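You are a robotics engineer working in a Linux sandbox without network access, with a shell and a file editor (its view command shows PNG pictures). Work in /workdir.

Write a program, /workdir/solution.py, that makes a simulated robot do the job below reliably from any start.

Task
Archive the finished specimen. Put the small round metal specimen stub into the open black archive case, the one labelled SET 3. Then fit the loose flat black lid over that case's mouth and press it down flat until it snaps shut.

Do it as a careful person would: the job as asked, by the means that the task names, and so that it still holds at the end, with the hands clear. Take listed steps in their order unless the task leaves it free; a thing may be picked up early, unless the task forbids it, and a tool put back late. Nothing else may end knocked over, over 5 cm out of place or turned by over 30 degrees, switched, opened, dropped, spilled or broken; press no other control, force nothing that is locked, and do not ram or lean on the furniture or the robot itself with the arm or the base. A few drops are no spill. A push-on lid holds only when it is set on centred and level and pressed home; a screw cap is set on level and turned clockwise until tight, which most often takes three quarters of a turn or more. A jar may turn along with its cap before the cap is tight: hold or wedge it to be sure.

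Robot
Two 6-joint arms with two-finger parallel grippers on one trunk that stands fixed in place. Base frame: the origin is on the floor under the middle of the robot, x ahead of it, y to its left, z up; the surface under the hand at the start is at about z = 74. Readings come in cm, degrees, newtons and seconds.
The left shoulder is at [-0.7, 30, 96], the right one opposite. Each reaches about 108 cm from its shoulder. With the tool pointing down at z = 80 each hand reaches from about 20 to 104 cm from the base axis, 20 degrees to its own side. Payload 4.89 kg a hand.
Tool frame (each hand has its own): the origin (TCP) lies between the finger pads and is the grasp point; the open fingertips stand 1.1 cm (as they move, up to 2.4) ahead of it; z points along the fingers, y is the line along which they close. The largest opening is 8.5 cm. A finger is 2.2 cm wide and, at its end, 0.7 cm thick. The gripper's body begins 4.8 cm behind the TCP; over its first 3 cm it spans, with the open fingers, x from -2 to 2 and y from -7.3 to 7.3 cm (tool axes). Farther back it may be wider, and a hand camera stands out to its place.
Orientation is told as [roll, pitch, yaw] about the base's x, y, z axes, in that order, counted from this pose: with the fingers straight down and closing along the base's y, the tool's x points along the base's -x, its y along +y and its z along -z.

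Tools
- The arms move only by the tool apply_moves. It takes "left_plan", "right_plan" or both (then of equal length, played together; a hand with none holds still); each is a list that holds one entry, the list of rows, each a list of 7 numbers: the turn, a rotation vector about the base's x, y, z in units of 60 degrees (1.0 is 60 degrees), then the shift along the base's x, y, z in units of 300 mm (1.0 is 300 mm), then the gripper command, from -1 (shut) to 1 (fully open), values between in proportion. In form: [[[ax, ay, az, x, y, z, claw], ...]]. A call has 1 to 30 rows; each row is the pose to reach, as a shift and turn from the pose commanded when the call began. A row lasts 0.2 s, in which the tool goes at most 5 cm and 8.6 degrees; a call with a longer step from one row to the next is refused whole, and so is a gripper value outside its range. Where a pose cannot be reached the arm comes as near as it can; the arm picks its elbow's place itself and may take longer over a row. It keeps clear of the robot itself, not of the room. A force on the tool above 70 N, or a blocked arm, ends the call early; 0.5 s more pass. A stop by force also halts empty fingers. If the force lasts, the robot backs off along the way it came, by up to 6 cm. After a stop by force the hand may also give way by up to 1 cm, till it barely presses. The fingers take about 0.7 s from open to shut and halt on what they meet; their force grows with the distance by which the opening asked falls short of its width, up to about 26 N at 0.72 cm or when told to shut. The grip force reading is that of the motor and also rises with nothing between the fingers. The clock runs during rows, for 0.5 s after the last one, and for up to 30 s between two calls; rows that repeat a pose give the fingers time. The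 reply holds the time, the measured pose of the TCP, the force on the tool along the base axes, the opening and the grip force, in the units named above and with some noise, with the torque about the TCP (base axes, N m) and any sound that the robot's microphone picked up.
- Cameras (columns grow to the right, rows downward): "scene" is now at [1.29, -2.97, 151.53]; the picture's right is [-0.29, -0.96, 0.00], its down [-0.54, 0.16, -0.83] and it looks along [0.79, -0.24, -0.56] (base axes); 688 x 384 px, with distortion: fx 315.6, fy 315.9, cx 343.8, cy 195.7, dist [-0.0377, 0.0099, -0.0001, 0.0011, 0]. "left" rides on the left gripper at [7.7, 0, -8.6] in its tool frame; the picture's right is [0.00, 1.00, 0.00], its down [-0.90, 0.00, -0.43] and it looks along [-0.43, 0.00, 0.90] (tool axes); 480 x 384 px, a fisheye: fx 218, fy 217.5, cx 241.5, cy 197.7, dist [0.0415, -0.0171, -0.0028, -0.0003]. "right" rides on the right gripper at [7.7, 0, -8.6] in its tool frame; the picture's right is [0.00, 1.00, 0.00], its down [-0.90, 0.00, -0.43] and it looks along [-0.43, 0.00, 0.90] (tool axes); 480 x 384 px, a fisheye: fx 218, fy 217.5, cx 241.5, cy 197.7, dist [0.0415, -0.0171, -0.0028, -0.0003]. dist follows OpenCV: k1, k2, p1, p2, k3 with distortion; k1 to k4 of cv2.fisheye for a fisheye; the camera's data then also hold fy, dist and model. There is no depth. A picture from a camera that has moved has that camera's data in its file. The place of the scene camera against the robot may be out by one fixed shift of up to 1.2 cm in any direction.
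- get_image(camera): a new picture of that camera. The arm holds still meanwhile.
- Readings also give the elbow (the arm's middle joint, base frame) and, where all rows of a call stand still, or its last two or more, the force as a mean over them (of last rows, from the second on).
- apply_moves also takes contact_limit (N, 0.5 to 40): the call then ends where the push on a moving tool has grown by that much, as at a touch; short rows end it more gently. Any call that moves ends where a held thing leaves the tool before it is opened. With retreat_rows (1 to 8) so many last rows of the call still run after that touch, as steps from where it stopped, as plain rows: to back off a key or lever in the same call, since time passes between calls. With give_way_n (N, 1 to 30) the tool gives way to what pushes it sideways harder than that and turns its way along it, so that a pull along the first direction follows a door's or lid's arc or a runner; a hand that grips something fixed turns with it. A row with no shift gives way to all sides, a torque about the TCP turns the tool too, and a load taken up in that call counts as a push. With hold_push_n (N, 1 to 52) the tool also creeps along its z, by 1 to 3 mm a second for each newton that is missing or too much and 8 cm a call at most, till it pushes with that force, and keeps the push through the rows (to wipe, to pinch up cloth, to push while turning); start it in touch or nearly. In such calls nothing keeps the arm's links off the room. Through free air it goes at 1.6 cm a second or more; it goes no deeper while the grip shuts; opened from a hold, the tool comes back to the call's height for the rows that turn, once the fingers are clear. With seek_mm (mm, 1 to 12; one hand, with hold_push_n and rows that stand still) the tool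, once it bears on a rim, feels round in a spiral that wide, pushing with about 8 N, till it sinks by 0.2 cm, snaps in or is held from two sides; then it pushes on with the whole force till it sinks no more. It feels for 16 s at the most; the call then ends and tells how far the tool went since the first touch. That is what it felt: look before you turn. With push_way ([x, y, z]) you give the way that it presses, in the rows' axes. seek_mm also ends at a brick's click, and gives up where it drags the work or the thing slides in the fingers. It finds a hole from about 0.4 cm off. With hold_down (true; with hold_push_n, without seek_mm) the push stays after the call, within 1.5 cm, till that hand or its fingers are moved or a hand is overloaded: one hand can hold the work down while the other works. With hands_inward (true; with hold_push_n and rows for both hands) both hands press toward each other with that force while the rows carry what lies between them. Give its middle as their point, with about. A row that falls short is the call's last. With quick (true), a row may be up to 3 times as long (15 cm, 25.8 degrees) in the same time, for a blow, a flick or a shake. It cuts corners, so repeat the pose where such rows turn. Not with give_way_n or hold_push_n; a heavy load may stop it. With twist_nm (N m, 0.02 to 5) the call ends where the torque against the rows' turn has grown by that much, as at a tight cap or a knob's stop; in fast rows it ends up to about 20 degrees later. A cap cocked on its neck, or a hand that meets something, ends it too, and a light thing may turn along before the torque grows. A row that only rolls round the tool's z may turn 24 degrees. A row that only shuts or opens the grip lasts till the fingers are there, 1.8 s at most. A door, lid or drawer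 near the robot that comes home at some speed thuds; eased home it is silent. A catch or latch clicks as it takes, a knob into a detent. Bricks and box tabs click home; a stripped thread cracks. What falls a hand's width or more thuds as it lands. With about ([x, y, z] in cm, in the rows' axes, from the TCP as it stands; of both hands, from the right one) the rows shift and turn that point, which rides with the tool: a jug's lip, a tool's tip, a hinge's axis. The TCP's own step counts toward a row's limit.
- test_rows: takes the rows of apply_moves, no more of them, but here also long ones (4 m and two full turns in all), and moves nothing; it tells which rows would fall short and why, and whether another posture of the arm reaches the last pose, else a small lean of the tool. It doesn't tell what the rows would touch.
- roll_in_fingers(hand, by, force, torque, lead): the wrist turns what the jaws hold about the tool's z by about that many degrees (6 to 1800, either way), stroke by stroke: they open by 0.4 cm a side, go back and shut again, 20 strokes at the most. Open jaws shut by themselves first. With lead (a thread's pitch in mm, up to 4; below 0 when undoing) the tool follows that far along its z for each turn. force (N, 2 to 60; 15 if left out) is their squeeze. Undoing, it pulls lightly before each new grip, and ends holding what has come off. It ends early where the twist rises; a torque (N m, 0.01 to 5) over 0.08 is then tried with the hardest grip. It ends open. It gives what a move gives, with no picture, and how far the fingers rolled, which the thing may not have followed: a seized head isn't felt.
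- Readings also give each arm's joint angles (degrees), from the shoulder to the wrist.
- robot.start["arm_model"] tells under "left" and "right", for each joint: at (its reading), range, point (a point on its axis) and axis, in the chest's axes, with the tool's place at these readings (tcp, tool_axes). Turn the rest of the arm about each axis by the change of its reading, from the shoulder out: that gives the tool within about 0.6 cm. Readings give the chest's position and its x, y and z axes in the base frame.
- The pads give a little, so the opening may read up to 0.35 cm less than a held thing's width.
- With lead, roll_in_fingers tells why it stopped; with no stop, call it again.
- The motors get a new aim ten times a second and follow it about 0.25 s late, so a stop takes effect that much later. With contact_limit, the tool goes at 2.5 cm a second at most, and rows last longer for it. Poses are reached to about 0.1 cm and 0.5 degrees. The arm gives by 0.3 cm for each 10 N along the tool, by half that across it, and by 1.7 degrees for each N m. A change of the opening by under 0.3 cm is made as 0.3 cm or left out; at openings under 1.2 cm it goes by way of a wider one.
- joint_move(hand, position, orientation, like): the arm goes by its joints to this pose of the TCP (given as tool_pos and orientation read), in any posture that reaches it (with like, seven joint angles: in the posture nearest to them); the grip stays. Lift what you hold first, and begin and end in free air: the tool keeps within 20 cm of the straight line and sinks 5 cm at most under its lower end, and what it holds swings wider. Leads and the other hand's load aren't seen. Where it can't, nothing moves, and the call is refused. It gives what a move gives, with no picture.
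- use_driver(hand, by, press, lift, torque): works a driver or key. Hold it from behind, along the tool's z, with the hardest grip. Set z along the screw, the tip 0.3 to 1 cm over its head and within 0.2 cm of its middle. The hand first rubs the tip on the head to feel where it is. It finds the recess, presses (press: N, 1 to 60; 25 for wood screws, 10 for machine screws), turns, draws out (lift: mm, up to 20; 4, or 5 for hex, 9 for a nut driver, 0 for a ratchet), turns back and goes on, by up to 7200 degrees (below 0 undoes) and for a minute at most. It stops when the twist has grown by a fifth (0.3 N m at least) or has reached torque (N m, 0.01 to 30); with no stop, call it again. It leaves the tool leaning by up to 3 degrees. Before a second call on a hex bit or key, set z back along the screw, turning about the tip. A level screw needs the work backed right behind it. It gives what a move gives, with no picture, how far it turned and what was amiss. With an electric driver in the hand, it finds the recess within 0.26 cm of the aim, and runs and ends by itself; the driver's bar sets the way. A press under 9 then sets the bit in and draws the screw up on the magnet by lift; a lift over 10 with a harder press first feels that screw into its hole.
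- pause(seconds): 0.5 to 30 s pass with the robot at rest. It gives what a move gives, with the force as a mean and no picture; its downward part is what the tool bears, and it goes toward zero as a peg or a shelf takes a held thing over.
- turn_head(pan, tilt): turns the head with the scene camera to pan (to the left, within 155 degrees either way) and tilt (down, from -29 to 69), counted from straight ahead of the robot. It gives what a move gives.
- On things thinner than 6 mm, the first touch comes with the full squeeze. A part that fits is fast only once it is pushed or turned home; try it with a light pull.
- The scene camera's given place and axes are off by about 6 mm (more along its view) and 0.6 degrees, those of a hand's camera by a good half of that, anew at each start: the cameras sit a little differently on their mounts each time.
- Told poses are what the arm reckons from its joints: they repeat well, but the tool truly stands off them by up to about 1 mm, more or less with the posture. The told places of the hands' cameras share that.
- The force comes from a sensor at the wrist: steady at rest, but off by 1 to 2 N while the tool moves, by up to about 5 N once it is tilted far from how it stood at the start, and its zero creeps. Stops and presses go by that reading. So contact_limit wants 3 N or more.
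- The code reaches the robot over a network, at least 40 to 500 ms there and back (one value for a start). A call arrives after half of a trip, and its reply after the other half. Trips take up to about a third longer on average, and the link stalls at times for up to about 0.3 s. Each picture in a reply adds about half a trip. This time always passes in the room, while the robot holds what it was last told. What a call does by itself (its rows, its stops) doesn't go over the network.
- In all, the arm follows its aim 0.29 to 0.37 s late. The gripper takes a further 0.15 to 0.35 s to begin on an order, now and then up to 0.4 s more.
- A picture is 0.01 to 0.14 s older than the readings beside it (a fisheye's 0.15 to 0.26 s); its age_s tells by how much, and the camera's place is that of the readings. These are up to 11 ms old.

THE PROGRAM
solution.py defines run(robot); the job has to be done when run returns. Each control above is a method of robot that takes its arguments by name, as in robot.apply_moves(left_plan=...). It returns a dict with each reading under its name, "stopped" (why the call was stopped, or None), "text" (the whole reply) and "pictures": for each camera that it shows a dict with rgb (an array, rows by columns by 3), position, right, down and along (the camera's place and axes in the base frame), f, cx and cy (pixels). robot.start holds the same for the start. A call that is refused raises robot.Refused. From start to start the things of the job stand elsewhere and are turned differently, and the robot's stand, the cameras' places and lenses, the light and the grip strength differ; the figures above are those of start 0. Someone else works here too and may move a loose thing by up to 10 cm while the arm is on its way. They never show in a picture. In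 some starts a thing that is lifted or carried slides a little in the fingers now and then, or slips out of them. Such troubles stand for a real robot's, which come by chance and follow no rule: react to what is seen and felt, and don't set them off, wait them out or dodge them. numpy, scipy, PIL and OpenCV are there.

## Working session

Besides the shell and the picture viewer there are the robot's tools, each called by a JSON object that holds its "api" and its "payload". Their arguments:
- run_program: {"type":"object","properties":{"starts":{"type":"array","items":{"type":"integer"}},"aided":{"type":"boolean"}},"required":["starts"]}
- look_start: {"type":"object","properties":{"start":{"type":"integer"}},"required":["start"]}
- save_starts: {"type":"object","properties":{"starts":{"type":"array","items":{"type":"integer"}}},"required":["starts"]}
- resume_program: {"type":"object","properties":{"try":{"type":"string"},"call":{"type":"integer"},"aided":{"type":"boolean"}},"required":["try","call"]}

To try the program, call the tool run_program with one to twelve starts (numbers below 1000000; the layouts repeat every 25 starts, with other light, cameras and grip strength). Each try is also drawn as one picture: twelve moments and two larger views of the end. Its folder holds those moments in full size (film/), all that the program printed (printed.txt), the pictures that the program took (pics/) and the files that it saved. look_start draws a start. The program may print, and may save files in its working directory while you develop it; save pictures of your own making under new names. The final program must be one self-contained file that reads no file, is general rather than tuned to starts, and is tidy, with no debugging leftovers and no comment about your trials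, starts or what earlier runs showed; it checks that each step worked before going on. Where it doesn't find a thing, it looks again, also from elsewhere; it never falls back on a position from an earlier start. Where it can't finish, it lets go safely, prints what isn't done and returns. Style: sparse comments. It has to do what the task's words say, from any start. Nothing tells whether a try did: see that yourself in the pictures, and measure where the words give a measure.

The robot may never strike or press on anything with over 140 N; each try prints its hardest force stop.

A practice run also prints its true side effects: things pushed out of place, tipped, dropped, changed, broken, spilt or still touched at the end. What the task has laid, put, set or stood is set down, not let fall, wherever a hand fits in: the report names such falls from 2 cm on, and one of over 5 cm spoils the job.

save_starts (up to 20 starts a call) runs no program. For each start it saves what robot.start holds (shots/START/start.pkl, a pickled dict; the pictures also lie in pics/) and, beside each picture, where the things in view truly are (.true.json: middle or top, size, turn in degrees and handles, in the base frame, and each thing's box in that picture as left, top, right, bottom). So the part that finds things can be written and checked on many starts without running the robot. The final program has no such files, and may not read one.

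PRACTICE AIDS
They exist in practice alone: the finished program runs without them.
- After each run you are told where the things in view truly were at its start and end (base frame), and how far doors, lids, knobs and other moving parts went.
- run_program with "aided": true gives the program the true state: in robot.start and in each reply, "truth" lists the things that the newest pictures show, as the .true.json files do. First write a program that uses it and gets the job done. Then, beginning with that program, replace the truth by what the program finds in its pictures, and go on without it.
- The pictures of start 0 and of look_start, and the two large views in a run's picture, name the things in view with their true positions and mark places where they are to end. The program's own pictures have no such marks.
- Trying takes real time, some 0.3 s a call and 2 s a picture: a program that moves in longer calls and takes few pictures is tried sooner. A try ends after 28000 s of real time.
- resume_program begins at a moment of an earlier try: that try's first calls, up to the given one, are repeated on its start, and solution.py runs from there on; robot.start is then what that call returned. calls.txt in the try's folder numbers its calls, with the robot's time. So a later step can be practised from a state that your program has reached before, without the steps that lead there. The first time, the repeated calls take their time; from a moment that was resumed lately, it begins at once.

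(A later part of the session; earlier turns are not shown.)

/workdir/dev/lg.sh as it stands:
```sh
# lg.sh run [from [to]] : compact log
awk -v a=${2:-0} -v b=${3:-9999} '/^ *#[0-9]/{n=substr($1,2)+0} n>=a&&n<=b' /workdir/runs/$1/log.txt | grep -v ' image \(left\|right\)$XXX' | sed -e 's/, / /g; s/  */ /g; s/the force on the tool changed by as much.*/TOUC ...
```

{"api": "run_program", "payload": {"starts": [116,117,118,119,120,121,122,123,124,125,130,131]}}

```text
start 116: the program ran to its end; ended at 218 s after 112 calls; force stops 0; side effects: none; picture: runs/048_start116/film.png
truly, at the start (base frame, cm): specimen stub middle [74.5, 22.2, 74.9], turned -175.0 degrees; slide archive case middle [54.5, -28.2, 83.2], turned -116.0 degrees; sputter coater lid middle [62.8, -64.5, 115.4], turned to -0.0 degrees (shut 0.0, open 88.0); sputter coater power switch middle [44.3, -55.0, 88.5], turned to -0.0 degrees (shut 0.0, open 36.0); sputter coater timer knob middle [44.7, -67.0, 88.0], turned to 0.0 degrees (shut 0.0, open 180.0); ring binder middle [69.0, -0.5, 88.5], turned -90.0 degrees; sputter coater pump button middle [36.7, -58.0, 80.7], slid to -0.0 (shut 0.0, open 0.3); slide archive case lid middle [75.0, -11.0, 92.7], turned -90.0 degrees; sputter coater coat button middle [36.7, -69.0, 80.7], slid to -0.0 (shut 0.0, open 0.3); slide archive case lid middle [54.0, -15.0, 77.8], turned -90.0 degrees; slide archive case lid middle [75.0, -19.2, 92.7], turned -90.0 degrees; filament box middle [54.0, -15.0, 75.7], turned 0.0 degrees
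truly, at the end (base frame, cm): specimen stub middle [50.3, -27.1, 75.5], turned 60.0 degrees; slide archive case middle [54.6, -28.2, 83.2], turned -116.0 degrees; slide archive case lid middle [54.6, -28.2, 92.7], turned -116.0 degrees; slide archive case lid middle [75.0, -19.2, 92.7], turned -90.0 degrees; sputter coater lid middle [62.8, -64.5, 115.4], turned to -0.0 degrees (shut 0.0, open 88.0); slide archive case lid middle [75.0, -11.0, 92.7], turned -90.0 degrees; sputter coater power switch middle [44.3, -55.0, 88.5], turned to -0.0 degrees (shut 0.0, open 36.0); slide archive case middle [75.0, -19.2, 83.2], turned -90.0 degrees; printed sheet middle [59.0, 27.0, 74.0], its own corners [[49.7, 12.0, 74.1], [71.2, 14.2, 74.0], [68.3, 42.0, 74.0], [46.8, 39.7, 74.0]], 100% lying open; ring binder middle [69.0, -0.5, 88.5], turned -90.0 degrees; filament box middle [54.0, -15.0, 75.7], turned 0.0 degrees; slide archive case middle [75.0, -11.0, 83.2], turned -90.0 degrees
truly, parts that move: sputter coater lid turns from 0 (shut) to 88 (open) degrees: -0 at the start, -0 to -0 on the way, -0 at the end; sputter coater power switch turns from 0 (shut) to 36 (open) degrees: -0 at the start, -0 to -0 on the way, -0 at the end; sputter coater timer knob turns from 0 (shut) to 180 (open) degrees: 0 at the start, 0 to 0 on the way, 0 at the end; sputter coater pump button slides from 0 (shut) to 3 (open) mm: -0 at the start, -0 to -0 on the way, -0 at the end; sputter coater coat button slides from 0 (shut) to 3 (open) mm: -0 at the start, -0 to -0 on the way, -0 at the end; plastic tower top drawer slides from 0 (shut) to 260 (open) mm: 0 at the start, 0 to 0 on the way, 0 at the end
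Trouble: the left hand missed the stub.
Trouble: the stub is not where it was seen.
Done: the stub is in the case and the lid has snapped shut.

start 117: the program ran to its end; ended at 214 s after 93 calls; force stops 0; side effects: none; picture: runs/048_start117/film.png
truly, at the start (base frame, cm): specimen stub middle [80.7, 41.0, 74.9], turned -39.0 degrees; slide archive case middle [65.6, -24.5, 83.2], turned -88.0 degrees; sputter coater lid middle [62.8, -59.5, 115.4], turned to -0.0 degrees (shut 0.0, open 88.0); sputter coater power switch middle [44.3, -50.0, 88.5], turned to -0.0 degrees (shut 0.0, open 36.0); sputter coater timer knob middle [44.7, -62.0, 88.0], turned to 0.0 degrees (shut 0.0, open 180.0); slide archive case lid middle [75.0, -14.2, 92.7], turned -90.0 degrees; ring binder middle [69.0, 4.5, 88.5], turned -90.0 degrees; sputter coater pump button middle [36.8, -53.0, 80.7], slid to -0.0 (shut 0.0, open 0.3)
truly, at the end (base frame, cm): specimen stub middle [71.5, -26.3, 75.5], turned 99.0 degrees; slide archive case middle [65.6, -24.5, 83.2], turned -88.0 degrees; slide archive case lid middle [65.6, -24.5, 92.7], turned -88.0 degrees; slide archive case lid middle [75.0, -14.2, 92.7], turned -90.0 degrees; sputter coater lid middle [62.8, -59.5, 115.4], turned to -0.0 degrees (shut 0.0, open 88.0); slide archive case lid middle [75.0, -6.0, 92.7], turned -90.0 degrees; sputter coater power switch middle [44.3, -50.0, 88.5], turned to -0.0 degrees (shut 0.0, open 36.0); slide archive case middle [75.0, -14.2, 83.2], turned -90.0 degrees; printed sheet middle [59.0, 32.0, 74.0], its own corners [[49.7, 17.0, 74.1], [71.2, 19.3, 74.0], [68.3, 47.0, 74.0], [46.8, 44.7, 74.0]], 100% lying open; ring binder middle [69.0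, 4.5, 88.5], turned -90.0 degrees; filament box middle [54.0, -10.0, 75.7], turned 0.0 degrees; slide archive case middle [75.0, -6.0, 83.2], turned -90.0 degrees
truly, parts that move: sputter coater lid turns from 0 (shut) to 88 (open) degrees: -0 at the start, -0 to -0 on the way, -0 at the end; sputter coater power switch turns from 0 (shut) to 36 (open) degrees: -0 at the start, -0 to -0 on the way, -0 at the end; sputter coater timer knob turns from 0 (shut) to 180 (open) degrees: 0 at the start, 0 to 0 on the way, 0 at the end; sputter coater pump button slides from 0 (shut) to 3 (open) mm: -0 at the start, -0 to -0 on the way, -0 at the end; plastic tower top drawer slides from 0 (shut) to 260 (open) mm: 0 at the start, 0 to 0 on the way, 0 at the end; sputter coater coat button slides from 0 (shut) to 3 (open) mm: -0 at the start, -0 to -0 on the way, -0 at the end
Done: the stub is in the case and the lid has snapped shut.

start 118: the program ran to its end; ended at 187 s after 98 calls; force stops 0; side effects: none; picture: runs/048_start118/film.png
truly, at the start (base frame, cm): specimen stub middle [86.1, 20.0, 74.9], turned -36.0 degrees; slide archive case middle [66.9, -21.4, 83.2], turned 61.0 degrees; sputter coater lid middle [67.8, -54.5, 115.4], turned to -0.0 degrees (shut 0.0, open 88.0); sputter coater power switch middle [49.3, -45.0, 88.5], turned to -0.0 degrees (shut 0.0, open 36.0); slide archive case lid middle [80.0, -9.2, 92.7], turned -90.0 degrees; sputter coater timer knob middle [49.7, -57.0, 88.0], turned to 0.0 degrees (shut 0.0, open 180.0); ring binder middle [74.0, 9.5, 88.5], turned -90.0 degrees; sputter coater pump button middle [41.7, -48.0, 80.7], slid to -0.0 (shut 0.0, open 0.3)
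truly, at the end (base frame, cm): specimen stub middle [69.1, -24.9, 75.5], turned 63.0 degrees; slide archive case middle [66.9, -21.4, 83.2], turned 61.0 degrees; slide archive case lid middle [66.9, -21.4, 92.7], turned -119.0 degrees; slide archive case lid middle [80.0, -9.2, 92.7], turned -90.0 degrees; sputter coater lid middle [67.8, -54.5, 115.4], turned to -0.0 degrees (shut 0.0, open 88.0); slide archive case lid middle [80.0, -1.0, 92.7], turned -90.0 degrees; sputter coater power switch middle [49.3, -45.0, 88.5], turned to -0.0 degrees (shut 0.0, open 36.0); slide archive case middle [80.0, -9.2, 83.2], turned -90.0 degrees; printed sheet middle [64.0, 37.0, 74.0], its own corners [[54.7, 22.0, 74.1], [76.2, 24.2, 74.0], [73.3, 52.0, 74.0], [51.8, 49.7, 74.0]], 100% lying open; ring binder middle [74.0, 9.5, 88.5], turned -90.0 degrees; filament box middle [59.0, -5.0, 75.7], turned 0.0 degrees; slide archive case middle [80.0, -1.0, 83.2], turned -90.0 degrees
truly, parts that move: sputter coater lid turns from 0 (shut) to 88 (open) degrees: -0 at the start, -0 to -0 on the way, -0 at the end; sputter coater power switch turns from 0 (shut) to 36 (open) degrees: -0 at the start, -0 to -0 on the way, -0 at the end; sputter coater timer knob turns from 0 (shut) to 180 (open) degrees: 0 at the start, 0 to 0 on the way, 0 at the end; sputter coater pump button slides from 0 (shut) to 3 (open) mm: -0 at the start, -0 to -0 on the way, -0 at the end; plastic tower top drawer slides from 0 (shut) to 260 (open) mm: 0 at the start, 0 to 0 on the way, 0 at the end
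Done: the stub is in the case and the lid has snapped shut.

start 119: the program ran to its end; ended at 275 s after 135 calls; force stops 0; side effects: none; picture: runs/048_start119/film.png
truly, at the start (base frame, cm): specimen stub middle [89.3, 14.5, 74.9], turned -69.0 degrees; slide archive case middle [56.8, -28.5, 83.2], turned 103.0 degrees; sputter coater lid middle [67.8, -64.5, 115.4], turned to -0.0 degrees (shut 0.0, open 88.0); sputter coater power switch middle [49.3, -55.0, 88.5], turned to -0.0 degrees (shut 0.0, open 36.0); slide archive case lid middle [80.0, -19.2, 92.7], turned -90.0 degrees; sputter coater timer knob middle [49.7, -67.0, 88.0], turned to 0.0 degrees (shut 0.0, open 180.0); slide archive case lid middle [80.0, -11.0, 92.7], turned -90.0 degrees; slide archive case middle [80.0, -19.2, 83.2], turned -90.0 degrees; sputter coater pump button middle [41.7, -58.0, 80.7], slid to -0.0 (shut 0.0, open 0.3)
truly, at the end (base frame, cm): specimen stub middle [51.9, -29.4, 75.2], turned 71.0 degrees; slide archive case middle [56.7, -28.5, 83.2], turned 103.0 degrees; slide archive case lid middle [56.7, -28.5, 92.7], turned -77.0 degrees; slide archive case lid middle [80.0, -19.2, 92.7], turned -90.0 degrees; sputter coater lid middle [67.8, -64.5, 115.4], turned to -0.0 degrees (shut 0.0, open 88.0); slide archive case lid middle [80.0, -11.0, 92.7], turned -90.0 degrees; sputter coater power switch middle [49.3, -55.0, 88.5], turned to -0.0 degrees (shut 0.0, open 36.0); slide archive case middle [80.0, -19.2, 83.2], turned -90.0 degrees; printed sheet middle [64.0, 27.0, 74.0], its own corners [[54.7, 12.0, 74.1], [76.2, 14.2, 74.0], [73.3, 42.0, 74.0], [51.8, 39.7, 74.0]], 100% lying open; ring binder middle [74.0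, -0.5, 88.5], turned -90.0 degrees; filament box middle [59.0, -15.0, 75.7], turned 0.0 degrees; slide archive case middle [80.0, -11.0, 83.2], turned -90.0 degrees
truly, parts that move: sputter coater lid turns from 0 (shut) to 88 (open) degrees: -0 at the start, -0 to -0 on the way, -0 at the end; sputter coater power switch turns from 0 (shut) to 36 (open) degrees: -0 at the start, -0 to -0 on the way, -0 at the end; sputter coater timer knob turns from 0 (shut) to 180 (open) degrees: 0 at the start, 0 to 0 on the way, 0 at the end; sputter coater pump button slides from 0 (shut) to 3 (open) mm: -0 at the start, -0 to -0 on the way, -0 at the end; sputter coater coat button slides from 0 (shut) to 3 (open) mm: -0 at the start, -0 to -0 on the way, -0 at the end; plastic tower top drawer slides from 0 (shut) to 260 (open) mm: 0 at the start, 0 to 0 on the way, 0 at the end
Trouble: the stub slipped out of the right hand.
Done: the stub is in the case and the lid has snapped shut.

start 120: the program ran to its end; ended at 243 s after 103 calls; force stops 0; side effects: none; picture: runs/048_start120/film.png
truly, at the start (base frame, cm): specimen stub middle [86.0, 41.6, 74.9], turned -100.0 degrees; slide archive case middle [58.4, -19.7, 83.2], turned 129.0 degrees; sputter coater lid middle [67.8, -54.5, 115.4], turned to -0.0 degrees (shut 0.0, open 88.0); sputter coater power switch middle [49.3, -45.0, 88.5], turned to -0.0 degrees (shut 0.0, open 36.0); ring binder middle [74.0, 9.5, 88.5], turned -90.0 degrees; slide archive case lid middle [80.0, -9.2, 92.7], turned -90.0 degrees
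truly, at the end (base frame, cm): specimen stub middle [57.3, -21.5, 75.5], turned 21.0 degrees; slide archive case middle [58.4, -19.7, 83.2], turned 129.0 degrees; slide archive case lid middle [58.4, -19.7, 92.7], turned -50.0 degrees; slide archive case lid middle [80.0, -9.2, 92.7], turned -90.0 degrees; sputter coater lid middle [67.8, -54.5, 115.4], turned to -0.0 degrees (shut 0.0, open 88.0); slide archive case lid middle [80.0, -1.0, 92.7], turned -90.0 degrees; sputter coater power switch middle [49.3, -45.0, 88.5], turned to -0.0 degrees (shut 0.0, open 36.0); slide archive case middle [80.0, -9.2, 83.2], turned -90.0 degrees; printed sheet middle [64.0, 37.0, 74.0], its own corners [[54.7, 22.0, 74.1], [76.2, 24.2, 74.0], [73.3, 52.0, 74.0], [51.8, 49.7, 74.0]], 100% lying open; ring binder middle [74.0, 9.5, 88.5], turned -90.0 degrees; filament box middle [59.0, -5.0, 75.7], turned 0.0 degrees; slide archive case middle [80.0, -1.0, 83.2], turned -90.0 degrees
truly, parts that move: sputter coater lid turns from 0 (shut) to 88 (open) degrees: -0 at the start, -0 to -0 on the way, -0 at the end; sputter coater power switch turns from 0 (shut) to 36 (open) degrees: -0 at the start, -0 to -0 on the way, -0 at the end; sputter coater pump button slides from 0 (shut) to 3 (open) mm: -0 at the start, -0 to -0 on the way, -0 at the end; sputter coater timer knob turns from 0 (shut) to 180 (open) degrees: 0 at the start, 0 to 0 on the way, 0 at the end; plastic tower top drawer slides from 0 (shut) to 260 (open) mm: 0 at the start, 0 to 0 on the way, 0 at the end; sputter coater coat button slides from 0 (shut) to 3 (open) mm: -0 at the start, -0 to -0 on the way, -0 at the end
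Trouble: the left hand missed the stub.
Done: the stub is in the case and the lid has snapped shut.

start 121: the program ran to its end; ended at 200 s after 94 calls; force stops 0; side effects: none; picture: runs/048_start121/film.png
truly, at the start (base frame, cm): specimen stub middle [75.0, 33.0, 74.9], turned 146.0 degrees; slide archive case middle [63.1, -27.3, 83.2], turned 83.0 degrees; sputter coater lid middle [62.8, -59.5, 115.4], turned to -0.0 degrees (shut 0.0, open 88.0); sputter coater power switch middle [44.3, -50.0, 88.5], turned to -0.0 degrees (shut 0.0, open 36.0); slide archive case lid middle [75.0, -14.2, 92.7], turned -90.0 degrees; ring binder middle [69.0, 4.5, 88.5], turned -90.0 degrees; slide archive case lid middle [75.0, -6.0, 92.7], turned -90.0 degrees; sputter coater timer knob middle [44.7, -62.0, 88.0], turned to 0.0 degrees (shut 0.0, open 180.0); slide archive case middle [75.0, -14.2, 83.2], turned -90.0 degrees
truly, at the end (base frame, cm): specimen stub middle [58.1, -24.9, 75.5], turned 66.0 degrees; slide archive case middle [63.1, -27.4, 83.2], turned 83.0 degrees; slide archive case lid middle [63.1, -27.4, 92.7], turned -97.0 degrees; slide archive case lid middle [75.0, -14.2, 92.7], turned -90.0 degrees; sputter coater lid middle [62.8, -59.5, 115.4], turned to -0.0 degrees (shut 0.0, open 88.0); slide archive case lid middle [75.0, -6.0, 92.7], turned -90.0 degrees; sputter coater power switch middle [44.3, -50.0, 88.5], turned to -0.0 degrees (shut 0.0, open 36.0); slide archive case middle [75.0, -14.2, 83.2], turned -90.0 degrees; printed sheet middle [59.0, 32.0, 74.0], its own corners [[49.7, 17.0, 74.1], [71.2, 19.3, 74.0], [68.3, 47.0, 74.0], [46.8, 44.7, 74.0]], 100% lying open; ring binder middle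 [69.0, 4.5, 88.5], turned -90.0 degrees; filament box middle [54.0, -10.0, 75.7], turned 0.0 degrees; slide archive case middle [75.0, -6.0, 83.2], turned -90.0 degrees
truly, parts that move: sputter coater lid turns from 0 (shut) to 88 (open) degrees: -0 at the start, -0 to -0 on the way, -0 at the end; sputter coater power switch turns from 0 (shut) to 36 (open) degrees: -0 at the start, -0 to -0 on the way, -0 at the end; sputter coater timer knob turns from 0 (shut) to 180 (open) degrees: 0 at the start, 0 to 0 on the way, 0 at the end; sputter coater pump button slides from 0 (shut) to 3 (open) mm: -0 at the start, -0 to -0 on the way, -0 at the end; plastic tower top drawer slides from 0 (shut) to 260 (open) mm: 0 at the start, 0 to 0 on the way, 0 at the end
Trouble: the stub slipped out of the right hand.
Done: the stub is in the case and the lid has snapped shut.

start 122: the program ran to its end; ended at 226 s after 108 calls; force stops 0; side effects: none; picture: runs/048_start122/film.png
truly, at the start (base frame, cm): specimen stub middle [59.8, 13.0, 74.9], turned 3.0 degrees; slide archive case middle [80.0, -22.4, 83.2], turned -90.0 degrees; sputter coater lid middle [67.8, -59.5, 115.4], turned to -0.0 degrees (shut 0.0, open 88.0); sputter coater power switch middle [49.3, -50.0, 88.5], turned to -0.0 degrees (shut 0.0, open 36.0); ring binder middle [74.0, 4.5, 88.5], turned -90.0 degrees; slide archive case lid middle [80.0, -14.2, 92.7], turned -90.0 degrees; sputter coater timer knob middle [49.7, -62.0, 88.0], turned to 0.0 degrees (shut 0.0, open 180.0)
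truly, at the end (base frame, cm): specimen stub middle [80.8, -22.5, 75.2], turned -106.0 degrees; slide archive case middle [80.0, -22.4, 83.2], turned -90.0 degrees; slide archive case lid middle [80.0, -22.4, 92.7], turned -90.0 degrees; slide archive case lid middle [80.0, -14.2, 92.7], turned -90.0 degrees; sputter coater lid middle [67.8, -59.5, 115.4], turned to -0.0 degrees (shut 0.0, open 88.0); slide archive case lid middle [80.0, -6.0, 92.7], turned -90.0 degrees; sputter coater power switch middle [49.3, -50.0, 88.5], turned to -0.0 degrees (shut 0.0, open 36.0); slide archive case middle [80.0, -14.2, 83.2], turned -90.0 degrees; printed sheet middle [64.0, 32.0, 74.0], its own corners [[54.7, 17.0, 74.1], [76.2, 19.2, 74.0], [73.3, 47.0, 74.0], [51.8, 44.7, 74.0]], 100% lying open; ring binder middle [74.0, 4.5, 88.5], turned -90.0 degrees; filament box middle [59.0, -10.0, 75.7], turned 0.0 degrees; slide archive case middle [80.0, -6.0, 83.2], turned -90.0 degrees
truly, parts that move: sputter coater lid turns from 0 (shut) to 88 (open) degrees: -0 at the start, -0 to -0 on the way, -0 at the end; sputter coater power switch turns from 0 (shut) to 36 (open) degrees: -0 at the start, -0 to -0 on the way, -0 at the end; sputter coater timer knob turns from 0 (shut) to 180 (open) degrees: 0 at the start, 0 to 0 on the way, 0 at the end; plastic tower top drawer slides from 0 (shut) to 260 (open) mm: 0 at the start, 0 to 0 on the way, 0 at the end; sputter coater pump button slides from 0 (shut) to 3 (open) mm: -0 at the start, -0 to -0 on the way, -0 at the end
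Trouble: the right hand missed the stub.
Done: the stub is in the case and the lid has snapped shut.

start 123: the program ran to its end; ended at 209 s after 97 calls; force stops 0; side effects: none; picture: runs/048_start123/film.png
truly, at the start (base frame, cm): specimen stub middle [84.2, 47.4, 74.9], turned -137.0 degrees; slide archive case middle [68.2, -20.8, 83.2], turned 163.0 degrees; sputter coater power switch middle [54.3, -45.0, 88.5], turned to -0.0 degrees (shut 0.0, open 36.0); sputter coater lid middle [72.8, -54.5, 115.4], turned to -0.0 degrees (shut 0.0, open 88.0); slide archive case lid middle [85.0, -9.2, 92.7], turned -90.0 degrees; slide archive case lid middle [64.0, -5.0, 77.8], turned -90.0 degrees; ring binder middle [79.0, 9.5, 88.5], turned -90.0 degrees; sputter coater pump button middle [46.7, -48.0, 80.7], slid to -0.0 (shut 0.0, open 0.3)
truly, at the end (base frame, cm): specimen stub middle [68.8, -21.3, 75.2], turned -170.0 degrees; slide archive case middle [68.1, -20.9, 83.2], turned 163.0 degrees; slide archive case lid middle [68.1, -20.9, 92.7], turned -17.0 degrees; slide archive case lid middle [85.0, -9.2, 92.7], turned -90.0 degrees; sputter coater lid middle [72.8, -54.5, 115.4], turned to -0.0 degrees (shut 0.0, open 88.0); slide archive case lid middle [85.0, -1.0, 92.7], turned -90.0 degrees; sputter coater power switch middle [54.3, -45.0, 88.5], turned to -0.0 degrees (shut 0.0, open 36.0); slide archive case middle [85.0, -9.2, 83.2], turned -90.0 degrees; printed sheet middle [69.0, 37.0, 74.0], its own corners [[59.7, 22.0, 74.1], [81.2, 24.2, 74.0], [78.3, 52.0, 74.0], [56.8, 49.7, 74.0]], 100% lying open; ring binder middle [79.0, 9.5, 88.5], turned -90.0 degrees; filament box middle [64.0, -5.0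, 75.7], turned 0.0 degrees; slide archive case middle [85.0, -1.0, 83.2], turned -90.0 degrees
truly, parts that move: sputter coater power switch turns from 0 (shut) to 36 (open) degrees: -0 at the start, -0 to -0 on the way, -0 at the end; sputter coater lid turns from 0 (shut) to 88 (open) degrees: -0 at the start, -0 to -0 on the way, -0 at the end; sputter coater pump button slides from 0 (shut) to 3 (open) mm: -0 at the start, -0 to -0 on the way, -0 at the end; sputter coater timer knob turns from 0 (shut) to 180 (open) degrees: 0 at the start, 0 to 0 on the way, 0 at the end; plastic tower top drawer slides from 0 (shut) to 260 (open) mm: 0 at the start, 0 to 0 on the way, 0 at the end; sputter coater coat button slides from 0 (shut) to 3 (open) mm: -0 at the start, -0 to -0 on the way, -0 at the end
Done: the stub is in the case and the lid has snapped shut.

start 124: the program ran to its end; ended at 221 s after 110 calls; force stops 0; side effects: sheet b was pushed out of place; picture: runs/048_start124/film.png
truly, at the start (base frame, cm): specimen stub middle [82.2, 43.7, 74.9], turned -24.0 degrees; slide archive case middle [60.6, -23.4, 83.2], turned -57.0 degrees; sputter coater power switch middle [49.3, -50.0, 88.5], turned to -0.0 degrees (shut 0.0, open 36.0); sputter coater lid middle [67.8, -59.5, 115.4], turned to -0.0 degrees (shut 0.0, open 88.0); slide archive case lid middle [80.0, -14.2, 92.7], turned -90.0 degrees; slide archive case lid middle [59.0, -10.0, 77.8], turned -90.0 degrees; sputter coater pump button middle [41.8, -53.0, 80.7], slid to -0.0 (shut 0.0, open 0.3); sputter coater timer knob middle [49.7, -62.0, 88.0], turned to 0.0 degrees (shut 0.0, open 180.0); ring binder middle [74.0, 4.5, 88.5], turned -90.0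 degrees; filament box middle [59.0, -10.0, 75.7], turned 0.0 degrees; slide archive case lid middle [80.0, -6.0, 92.7], turned -90.0 degrees
truly, at the end (base frame, cm): specimen stub middle [59.0, -22.5, 75.2], turned -166.0 degrees; slide archive case middle [60.6, -23.4, 83.2], turned -57.0 degrees; slide archive case lid middle [60.6, -23.4, 92.7], turned -58.0 degrees; slide archive case lid middle [80.0, -14.2, 92.7], turned -90.0 degrees; sputter coater lid middle [67.8, -59.5, 115.4], turned to -0.0 degrees (shut 0.0, open 88.0); slide archive case lid middle [80.0, -6.0, 92.7], turned -90.0 degrees; sputter coater power switch middle [49.3, -50.0, 88.5], turned to -0.0 degrees (shut 0.0, open 36.0); slide archive case middle [80.0, -14.2, 83.2], turned -90.0 degrees; ring binder middle [74.0, 4.5, 88.5], turned -90.0 degrees; printed sheet middle [57.4, 27.1, 74.0], its own corners [[43.3, 16.5, 73.5], [64.1, 10.8, 74.0], [71.5, 37.6, 74.0], [50.7, 43.4, 74.0]], 100% lying open; filament box middle [59.0, -10.0, 75.7], turned 0.0 degrees; slide archive case middle [80.0, -6.0, 83.2], turned -90.0 degrees
truly, parts that move: sputter coater power switch turns from 0 (shut) to 36 (open) degrees: -0 at the start, -0 to -0 on the way, -0 at the end; sputter coater lid turns from 0 (shut) to 88 (open) degrees: -0 at the start, -0 to -0 on the way, -0 at the end; sputter coater pump button slides from 0 (shut) to 3 (open) mm: -0 at the start, -0 to -0 on the way, -0 at the end; sputter coater timer knob turns from 0 (shut) to 180 (open) degrees: 0 at the start, 0 to 0 on the way, 0 at the end; plastic tower top drawer slides from 0 (shut) to 260 (open) mm: 0 at the start, 0 to 0 on the way, 0 at the end; sputter coater coat button slides from 0 (shut) to 3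 (open) mm: -0 at the start, -0 to -0 on the way, -0 at the end
Trouble: the stub slipped out of the left hand.
Trouble: the stub slipped out of the left hand.
Trouble: the left arm met something on its way.
Done: the stub is in the case and the lid has snapped shut.

start 125: the program ran to its end; ended at 207 s after 93 calls; force stops 0; side effects: none; picture: runs/048_start125/film.png
truly, at the start (base frame, cm): specimen stub middle [84.7, 21.2, 74.9], turned 99.0 degrees; slide archive case middle [75.0, -17.4, 83.2], turned -90.0 degrees; sputter coater lid middle [62.8, -54.5, 115.4], turned to -0.0 degrees (shut 0.0, open 88.0); sputter coater power switch middle [44.3, -45.0, 88.5], turned to -0.0 degrees (shut 0.0, open 36.0); slide archive case lid middle [75.0, -9.2, 92.7], turned -90.0 degrees; slide archive case lid middle [75.0, -1.0, 92.7], turned -90.0 degrees; ring binder middle [69.0, 9.5, 88.5], turned -90.0 degrees; sputter coater timer knob middle [44.7, -57.0, 88.0], turned to 0.0 degrees (shut 0.0, open 180.0); slide archive case middle [75.0, -9.2, 83.2], turned -90.0 degrees
truly, at the end (base frame, cm): specimen stub middle [75.6, -18.2, 75.2], turned 9.0 degrees; slide archive case middle [75.0, -17.4, 83.2], turned -90.0 degrees; slide archive case lid middle [75.0, -17.4, 92.7], turned -90.0 degrees; slide archive case lid middle [75.0, -9.2, 92.7], turned -90.0 degrees; sputter coater lid middle [62.8, -54.5, 115.4], turned to -0.0 degrees (shut 0.0, open 88.0); slide archive case lid middle [75.0, -1.0, 92.7], turned -90.0 degrees; sputter coater power switch middle [44.3, -45.0, 88.5], turned to -0.0 degrees (shut 0.0, open 36.0); slide archive case middle [75.0, -9.2, 83.2], turned -90.0 degrees; printed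 sheet middle [59.0, 37.0, 74.0], its own corners [[49.7, 22.0, 74.1], [71.2, 24.2, 74.0], [68.3, 52.0, 74.0], [46.8, 49.7, 74.0]], 100% lying open; ring binder middle [69.0, 9.5, 88.5], turned -90.0 degrees; filament box middle [54.0, -5.0, 75.7], turned 0.0 degrees; slide archive case middle [75.0, -1.0, 83.2], turned -90.0 degrees
truly, parts that move: sputter coater lid turns from 0 (shut) to 88 (open) degrees: -0 at the start, -0 to -0 on the way, -0 at the end; sputter coater power switch turns from 0 (shut) to 36 (open) degrees: -0 at the start, -0 to -0 on the way, -0 at the end; sputter coater timer knob turns from 0 (shut) to 180 (open) degrees: 0 at the start, 0 to 0 on the way, 0 at the end; plastic tower top drawer slides from 0 (shut) to 260 (open) mm: 0 at the start, 0 to 0 on the way, 0 at the end; sputter coater pump button slides from 0 (shut) to 3 (open) mm: -0 at the start, -0 to -0 on the way, -0 at the end
Done: the stub is in the case and the lid has snapped shut.

start 130: the program ran to its end; ended at 212 s after 101 calls; force stops 0; side effects: none; picture: runs/048_start130/film.png
truly, at the start (base frame, cm): specimen stub middle [67.7, 17.4, 74.9], turned -62.0 degrees; slide archive case middle [82.4, -24.1, 83.2], turned 84.0 degrees; sputter coater lid middle [67.8, -54.5, 115.4], turned to -0.0 degrees (shut 0.0, open 88.0); sputter coater power switch middle [49.3, -45.0, 88.5], turned to -0.0 degrees (shut 0.0, open 36.0); sputter coater timer knob middle [49.7, -57.0, 88.0], turned to 0.0 degrees (shut 0.0, open 180.0); ring binder middle [74.0, 9.5, 88.5], turned -90.0 degrees; sputter coater pump button middle [41.7, -48.0, 80.7], slid to -0.0 (shut 0.0, open 0.3)
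truly, at the end (base frame, cm): specimen stub middle [84.7, -25.9, 75.2], turned 111.0 degrees; slide archive case middle [82.3, -24.0, 83.2], turned 84.0 degrees; slide archive case lid middle [82.3, -24.0, 92.7], turned -96.0 degrees; slide archive case lid middle [80.0, -9.2, 92.7], turned -90.0 degrees; sputter coater lid middle [67.8, -54.5, 115.4], turned to -0.0 degrees (shut 0.0, open 88.0); slide archive case lid middle [80.0, -1.0, 92.7], turned -90.0 degrees; sputter coater power switch middle [49.3, -45.0, 88.5], turned to -0.0 degrees (shut 0.0, open 36.0); slide archive case middle [80.0, -9.2, 83.2], turned -90.0 degrees; printed sheet middle [64.0, 37.0, 74.0], its own corners [[54.7, 22.0, 74.1], [76.2, 24.2, 74.0], [73.3, 52.0, 74.0], [51.8, 49.7, 74.0]], 100% lying open; ring binder middle [74.0, 9.5, 88.5], turned -90.0 degrees; filament box middle [59.0, -5.0, 75.7], turned 0.0 degrees; slide archive case middle [80.0, -1.0, 83.2], turned -90.0 degrees
truly, parts that move: sputter coater lid turns from 0 (shut) to 88 (open) degrees: -0 at the start, -0 to -0 on the way, -0 at the end; sputter coater power switch turns from 0 (shut) to 36 (open) degrees: -0 at the start, -0 to -0 on the way, -0 at the end; sputter coater timer knob turns from 0 (shut) to 180 (open) degrees: 0 at the start, 0 to 0 on the way, 0 at the end; sputter coater pump button slides from 0 (shut) to 3 (open) mm: -0 at the start, -0 to -0 on the way, -0 at the end; plastic tower top drawer slides from 0 (shut) to 260 (open) mm: 0 at the start, 0 to 0 on the way, 0 at the end
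Done: the stub is in the case and the lid has snapped shut.

start 131: the program ran to its end; ended at 297 s after 142 calls; force stops 0; side effects: none; picture: runs/048_start131/film.png
truly, at the start (base frame, cm): specimen stub middle [89.7, 40.0, 74.9], turned -158.0 degrees; slide archive case middle [85.0, -17.4, 83.2], turned -90.0 degrees; sputter coater power switch middle [54.3, -45.0, 88.5], turned to -0.0 degrees (shut 0.0, open 36.0); sputter coater lid middle [72.8, -54.5, 115.4], turned to -0.0 degrees (shut 0.0, open 88.0); ring binder middle [79.0, 9.5, 88.5], turned -90.0 degrees; sputter coater timer knob middle [54.7, -57.0, 88.0], turned to 0.0 degrees (shut 0.0, open 180.0); sputter coater pump button middle [46.8, -48.0, 80.7], slid to -0.0 (shut 0.0, open 0.3)
truly, at the end (base frame, cm): specimen stub middle [85.7, -16.9, 75.5], turned 12.0 degrees; slide archive case middle [85.1, -17.4, 83.2], turned -90.0 degrees; slide archive case lid middle [85.1, -17.4, 92.7], turned -90.0 degrees; slide archive case lid middle [85.0, -9.2, 92.7], turned -90.0 degrees; sputter coater lid middle [72.8, -54.5, 115.4], turned to -0.0 degrees (shut 0.0, open 88.0); slide archive case lid middle [85.0, -1.0, 92.7], turned -90.0 degrees; sputter coater power switch middle [54.3, -45.0, 88.5], turned to -0.0 degrees (shut 0.0, open 36.0); slide archive case middle [85.0, -9.2, 83.2], turned -90.0 degrees; printed sheet middle [69.0, 37.0, 74.0], its own corners [[59.7, 22.0, 74.1], [81.2, 24.3, 74.0], [78.3, 52.0, 74.0], [56.8, 49.7, 74.0]], 100% lying open; ring binder middle [79.0, 9.5, 88.5], turned -90.0 degrees; filament box middle [64.0, -5.0, 75.7], turned 0.0 degrees; slide archive case middle [85.0, -1.0, 83.2], turned -90.0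 degrees
truly, parts that move: sputter coater power switch turns from 0 (shut) to 36 (open) degrees: -0 at the start, -0 to -0 on the way, -0 at the end; sputter coater lid turns from 0 (shut) to 88 (open) degrees: -0 at the start, -0 to -0 on the way, -0 at the end; sputter coater timer knob turns from 0 (shut) to 180 (open) degrees: 0 at the start, 0 to 0 on the way, 0 at the end; sputter coater pump button slides from 0 (shut) to 3 (open) mm: -0 at the start, -0 to -0 on the way, -0 at the end; plastic tower top drawer slides from 0 (shut) to 260 (open) mm: 0 at the start, 0 to 0 on the way, 0 at the end
Trouble: the left hand missed the stub.
Trouble: the stub slipped out of the right hand.
Trouble: the right hand missed the stub.
Done: the stub is in the case and the lid has snapped shut.
```

```bash
cd /workdir/dev; python3 sm.py 048 | sed 's/seat \[[^]]*\]; //g'; sh lg.sh 048_start124 20 52
```

```text
048_start116 !the left hand missed the stub; !the stub is not where it was seen; snap 33.2
048_start117 snap 18.9
048_start118 snap 19.3
048_start119 SLIP#41 r 7.2s 35cm stub [ 6.69 22.07 97.52]; snap 35.8
048_start120 !the left hand missed the stub; snap 34.2
048_start121 SLIP#47 r 24.1s 68cm stub [18.92 4.69 89.83]; snap 33.1
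048_start122 !the right hand missed the stub; snap 33.0
048_start123 snap 18.3
048_start124 SLIP#26 l 3.7s 22cm stub [19.9 60.97 76.56]; SLIP#38 l 3.4s 21cm stub [ 8.19 47.29 76.59]; !the left arm met something on its way; snap 19.9
048_start125 snap 19.3
048_start130 snap 19.2
048_start131 !the left hand missed the stub; SLIP#52 r 10.3s 51cm stub [16. 10.01 91.32]; !the right hand missed the stub; snap 34.5
 #20 t49.0 l [82.2 44.03 82.53] [-0.1 0.0 0.1] w5.24 g0.0 F[0.3 -0.6 0.5] 
 #21 image left
ring [82.17 43.72 74.9 ] [-0.12 -0.17 0.14]
 #22 t50.5 l [82.14 43.69 80.18] [-0.1 0.0 0.0] w5.24 g0.0 F[0.8 -0.3 0.4] 
 #23 t53.3 l [82.23 43.73 76.47] [0.4 0.1 0.0] w5.24 g0.1 F[-0.2 -0.4 1.1] CL 
 #24 t55.1 l [82.23 43.73 76.5] [0.4 0.1 0.0] w2.49 g38.9 F[-0.3 -0.5 1.2] 
 #25 t56.3 l [82.25 43.7 78.0] [-0.1 0.0 0.0] w2.49 g38.6 F[-0.1 0.5 0.2] 
 #26 t58.8 l [68.99 28.64 78.18] [0.0 -0.1 0.0] w0.0 g28.4 F[0.6 0.4 3.3] row 9  the held thing left the tool; the commanded pose is now the measured one 
 #27 t60.4 pause r [61.08 -26.31 116.03] [0.1 -0.3 0.0] w8.51 g0.1 F[0.0 -0.4 -0.4] ['seconds'] 
LOST stub [19.9 60.97 76.56]
MISHAP the stub slipped out of the left hand
 #28 t63.0 l [68.98 28.63 99.99] [-0.1 0.0 0.0] w0.0 g31.1 F[0.3 0.2 0.0] 
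 #29 t65.0 l [68.99 28.63 99.98] [-0.1 0.0 0.0] w8.51 g0.1 F[0.4 0.4 0.1] 
 #30 image left
spot stub [70.32 28.93 74.9 ] 1.08
 #31 t70.7 l [68.99 28.63 99.98] [-0.1 0.0 0.0] w5.24 g0.0 F[0.2 0.1 0.0] 
 #32 t73.2 l [70.29 29.0 82.52] [0.0 -0.1 0.0] w5.24 g0.0 F[0.1 0.0 0.7] 
 #33 image left
ring [70.27 28.92 74.9 ] [-0.12 -0.17 0.14]
 #34 t74.6 l [70.28 28.87 80.14] [0.0 -0.2 0.0] w5.24 g0.0 F[-0.2 -0.6 0.4] 
 #35 t77.4 l [70.26 28.87 76.5] [0.0 -0.2 0.0] w5.24 g0.1 F[0.1 0.5 0.8] CL 
 #36 t79.2 l [70.26 28.87 76.51] [0.2 0.2 0.0] w2.49 g39.3 F[0.0 0.0 0.8] 
 #37 t80.3 l [70.25 28.96 78.05] [0.2 0.2 0.0] w2.49 g39.2 F[0.1 -0.7 -0.3] 
 #38 t82.6 l [57.26 14.96 78.2] [-0.2 -0.2 0.0] w0.0 g29.3 F[0.4 0.3 2.7] row 8  the held thing left the tool; the commanded pose is now the measured one 
 #39 t84.3 pause r [61.08 -26.31 116.03] [0.1 -0.3 0.0] w8.51 g0.0 F[0.1 -0.3 -0.8] ['seconds'] 
LOST stub [ 8.19 47.29 76.59]
MISHAP the stub slipped out of the left hand
 #40 t85.5 l [57.22 14.98 82.28] [-0.3 0.0 0.0] w0.0 g31.9 F[0.3 0.1 0.3] row 3  the held thing left the tool; the commanded pose is now the measured one 
MISHAP the left arm met something on its way
 #41 t86.9 l [57.21 14.97 78.2] [-0.3 0.0 0.0] w0.0 g29.5 F[0.1 -0.3 1.2] 
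 #42 t89.5 l [57.31 14.92 100.0] [0.2 -0.1 0.0] w0.0 g32.3 F[-0.5 -0.1 0.1] 
 #43 t91.5 l [57.29 14.92 99.99] [0.2 -0.1 0.0] w8.51 g0.0 F[-0.5 -0.1 -0.3] 
 #44 image left
spot stub [58.38 14.82 74.9 ] 1.13
 #45 t98.8 l [61.07 43.69 114.02] [-0.3 0.2 0.0] w8.51 g0.0 F[0.0 0.2 -0.1] 
 #46 t100.6 r [61.08 -26.3 116.03] [0.1 -0.3 0.0] w5.19 g0.1 F[0.0 -0.1 -0.7] 
 #47 t105.7 r [54.68 14.81 81.93] [0.0 -29.9 0.2] w5.24 g0.0 F[0.6 1.1 -2.4] 
 #48 image right
ring [58.46 14.81 74.9 ] [-0.06 0.01 -0.27]
 #49 t107.0 r [55.97 14.8 79.92] [0.0 -29.9 -0.3] w5.24 g0.0 F[-0.3 0.6 -2.6] 
 #50 t109.8 r [57.84 14.82 76.71] [0.0 -30.2 0.0] w5.19 g0.1 F[-0.3 0.4 -2.0] CL 
 #51 t112.0 r [57.85 14.82 76.73] [0.0 -30.2 0.0] w2.44 g38.8 F[0.4 0.3 -1.2] 
 #52 t113.2 r [57.72 14.8 78.26] [0.0 -30.2 0.0] w2.44 g38.7 F[0.1 1.8 -3.9] 
insertion [ 60.53 -23.46 85. 0. 0. -57.4 ]
skim [np.float64(1.3441597646570345) np.float64(1.3441597646570345) np.float64(1.3441597646570314)]
```

```bash
cd /workdir/dev; cat show.py | head -30; python3 show.py 048_start124:21,30,33,44,48; python3 - <<'E'
import pickle
r=pickle.load(open('/workdir/runs/048_start124/rec.pkl','rb'))
for i in (26,38,40): print(i, r[i][2]['text'][:700].replace('\n',' | '),'\n')
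E
```

```text
import sys,pickle,cv2,numpy as np
# show.py run:call[:cam] ...
ims=[]
for a in sys.argv[1:]:
    a=a.split(':'); r=pickle.load(open(f'/workdir/runs/{a[0]}/rec.pkl','rb'))
    for c in a[1].split(','):
        P=r[int(c)][2]['pictures']; p=P[a[2]] if len(a)>2 else list(P.values())[0]
        im=(255*(p['rgb']/255.)**.6).astype(np.uint8)[...,::-1]; im=cv2.resize(im,(600,480),interpolation=cv2.INTER_CUBIC)
        cv2.putText(im,f'{a[0]}:{c}',(2,14),0,.5,(0,255,255)); ims.append(im)
n=3 if len(ims)>4 or len(ims)==3 else 2
while len(ims)%n: ims.append(0*ims[0])
cv2.imwrite('/workdir/pics/o.png',np.vstack([np.hstack(ims[i:i+n]) for i in range(0,len(ims),n)]))
26 time_s: 58.8 | left_tool_pos: [68.99, 28.64, 78.18] | left_orientation: [0.0, -0.1, 0.0] | left_contact_force: [0.6, 0.4, 3.3] | left_wrist_torque: [0.08, 0.0, 0.02] | left_width: 0.0 | left_gripper_force: 28.4 | left_joint angles: [0.0, 36.5, 0.0, 98.6, 135.3, 90.0, 0.0] | left_elbow: [31.29, 41.31, 130.2] | right_tool_pos: [61.06, -26.32, 116.03] | right_orientation: [0.1, -0.3, 0.0] | right_contact_force: [-0.1, -0.1, -0.5] | right_wrist_torque: [-0.01, 0.0, -0.01] | right_width: 8.51 | right_gripper_force: 0.0 | right_joint angles: [2.3, 8.7, 0.0, 78.2, 87.1, 89.9, 2.4] | right_elbow: [12.4, -41.01, 138.0] | left joints allow a turn about the tool's z of: [170.0, -170.0] | chest position: [-0.03, -0.01, 96.0] | chest axes: [ 

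38 time_s: 82.6 | left_tool_pos: [57.26, 14.96, 78.2] | left_orientation: [-0.2, -0.2, 0.0] | left_contact_force: [0.4, 0.3, 2.7] | left_wrist_torque: [0.05, -0.01, 0.01] | left_width: 0.0 | left_gripper_force: 29.3 | left_joint angles: [14.4, 30.3, 0.0, 110.4, 140.9, 89.9, 14.4] | left_elbow: [26.6, 36.0, 132.68] | right_tool_pos: [61.07, -26.31, 116.03] | right_orientation: [0.1, -0.3, 0.0] | right_contact_force: [0.1, -0.3, -0.5] | right_wrist_torque: [0.02, 0.02, -0.01] | right_width: 8.51 | right_gripper_force: 0.0 | right_joint angles: [2.3, 8.7, 0.0, 78.2, 87.1, 89.9, 2.4] | right_elbow: [12.4, -41.01, 138.0] | left joints allow a turn about the tool's z of: [190.0, -160.0] | chest position: [-0.03, -0.0, 96.0] | chest axes: 

40 time_s: 85.5 | left_tool_pos: [57.22, 14.98, 82.28] | left_orientation: [-0.3, 0.0, 0.0] | left_contact_force: [0.3, 0.1, 0.3] | left_wrist_torque: [-0.02, 0.05, 0.01] | left_width: 0.0 | left_gripper_force: 31.9 | left_joint angles: [14.3, 25.9, 0.0, 109.2, 135.2, 89.8, 14.3] | left_elbow: [23.79, 36.7, 134.19] | right_tool_pos: [61.09, -26.31, 116.03] | right_orientation: [0.1, -0.2, 0.0] | right_contact_force: [0.0, -0.4, -0.6] | right_wrist_torque: [0.05, 0.02, -0.01] | right_width: 8.51 | right_gripper_force: 0.1 | right_joint angles: [2.3, 8.7, 0.0, 78.2, 87.1, 89.9, 2.3] | right_elbow: [12.4, -41.01, 138.0] | left joints allow a turn about the tool's z of: [190.0, -160.0] | chest position: [-0.01, -0.0, 96.0] | chest axes 
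```

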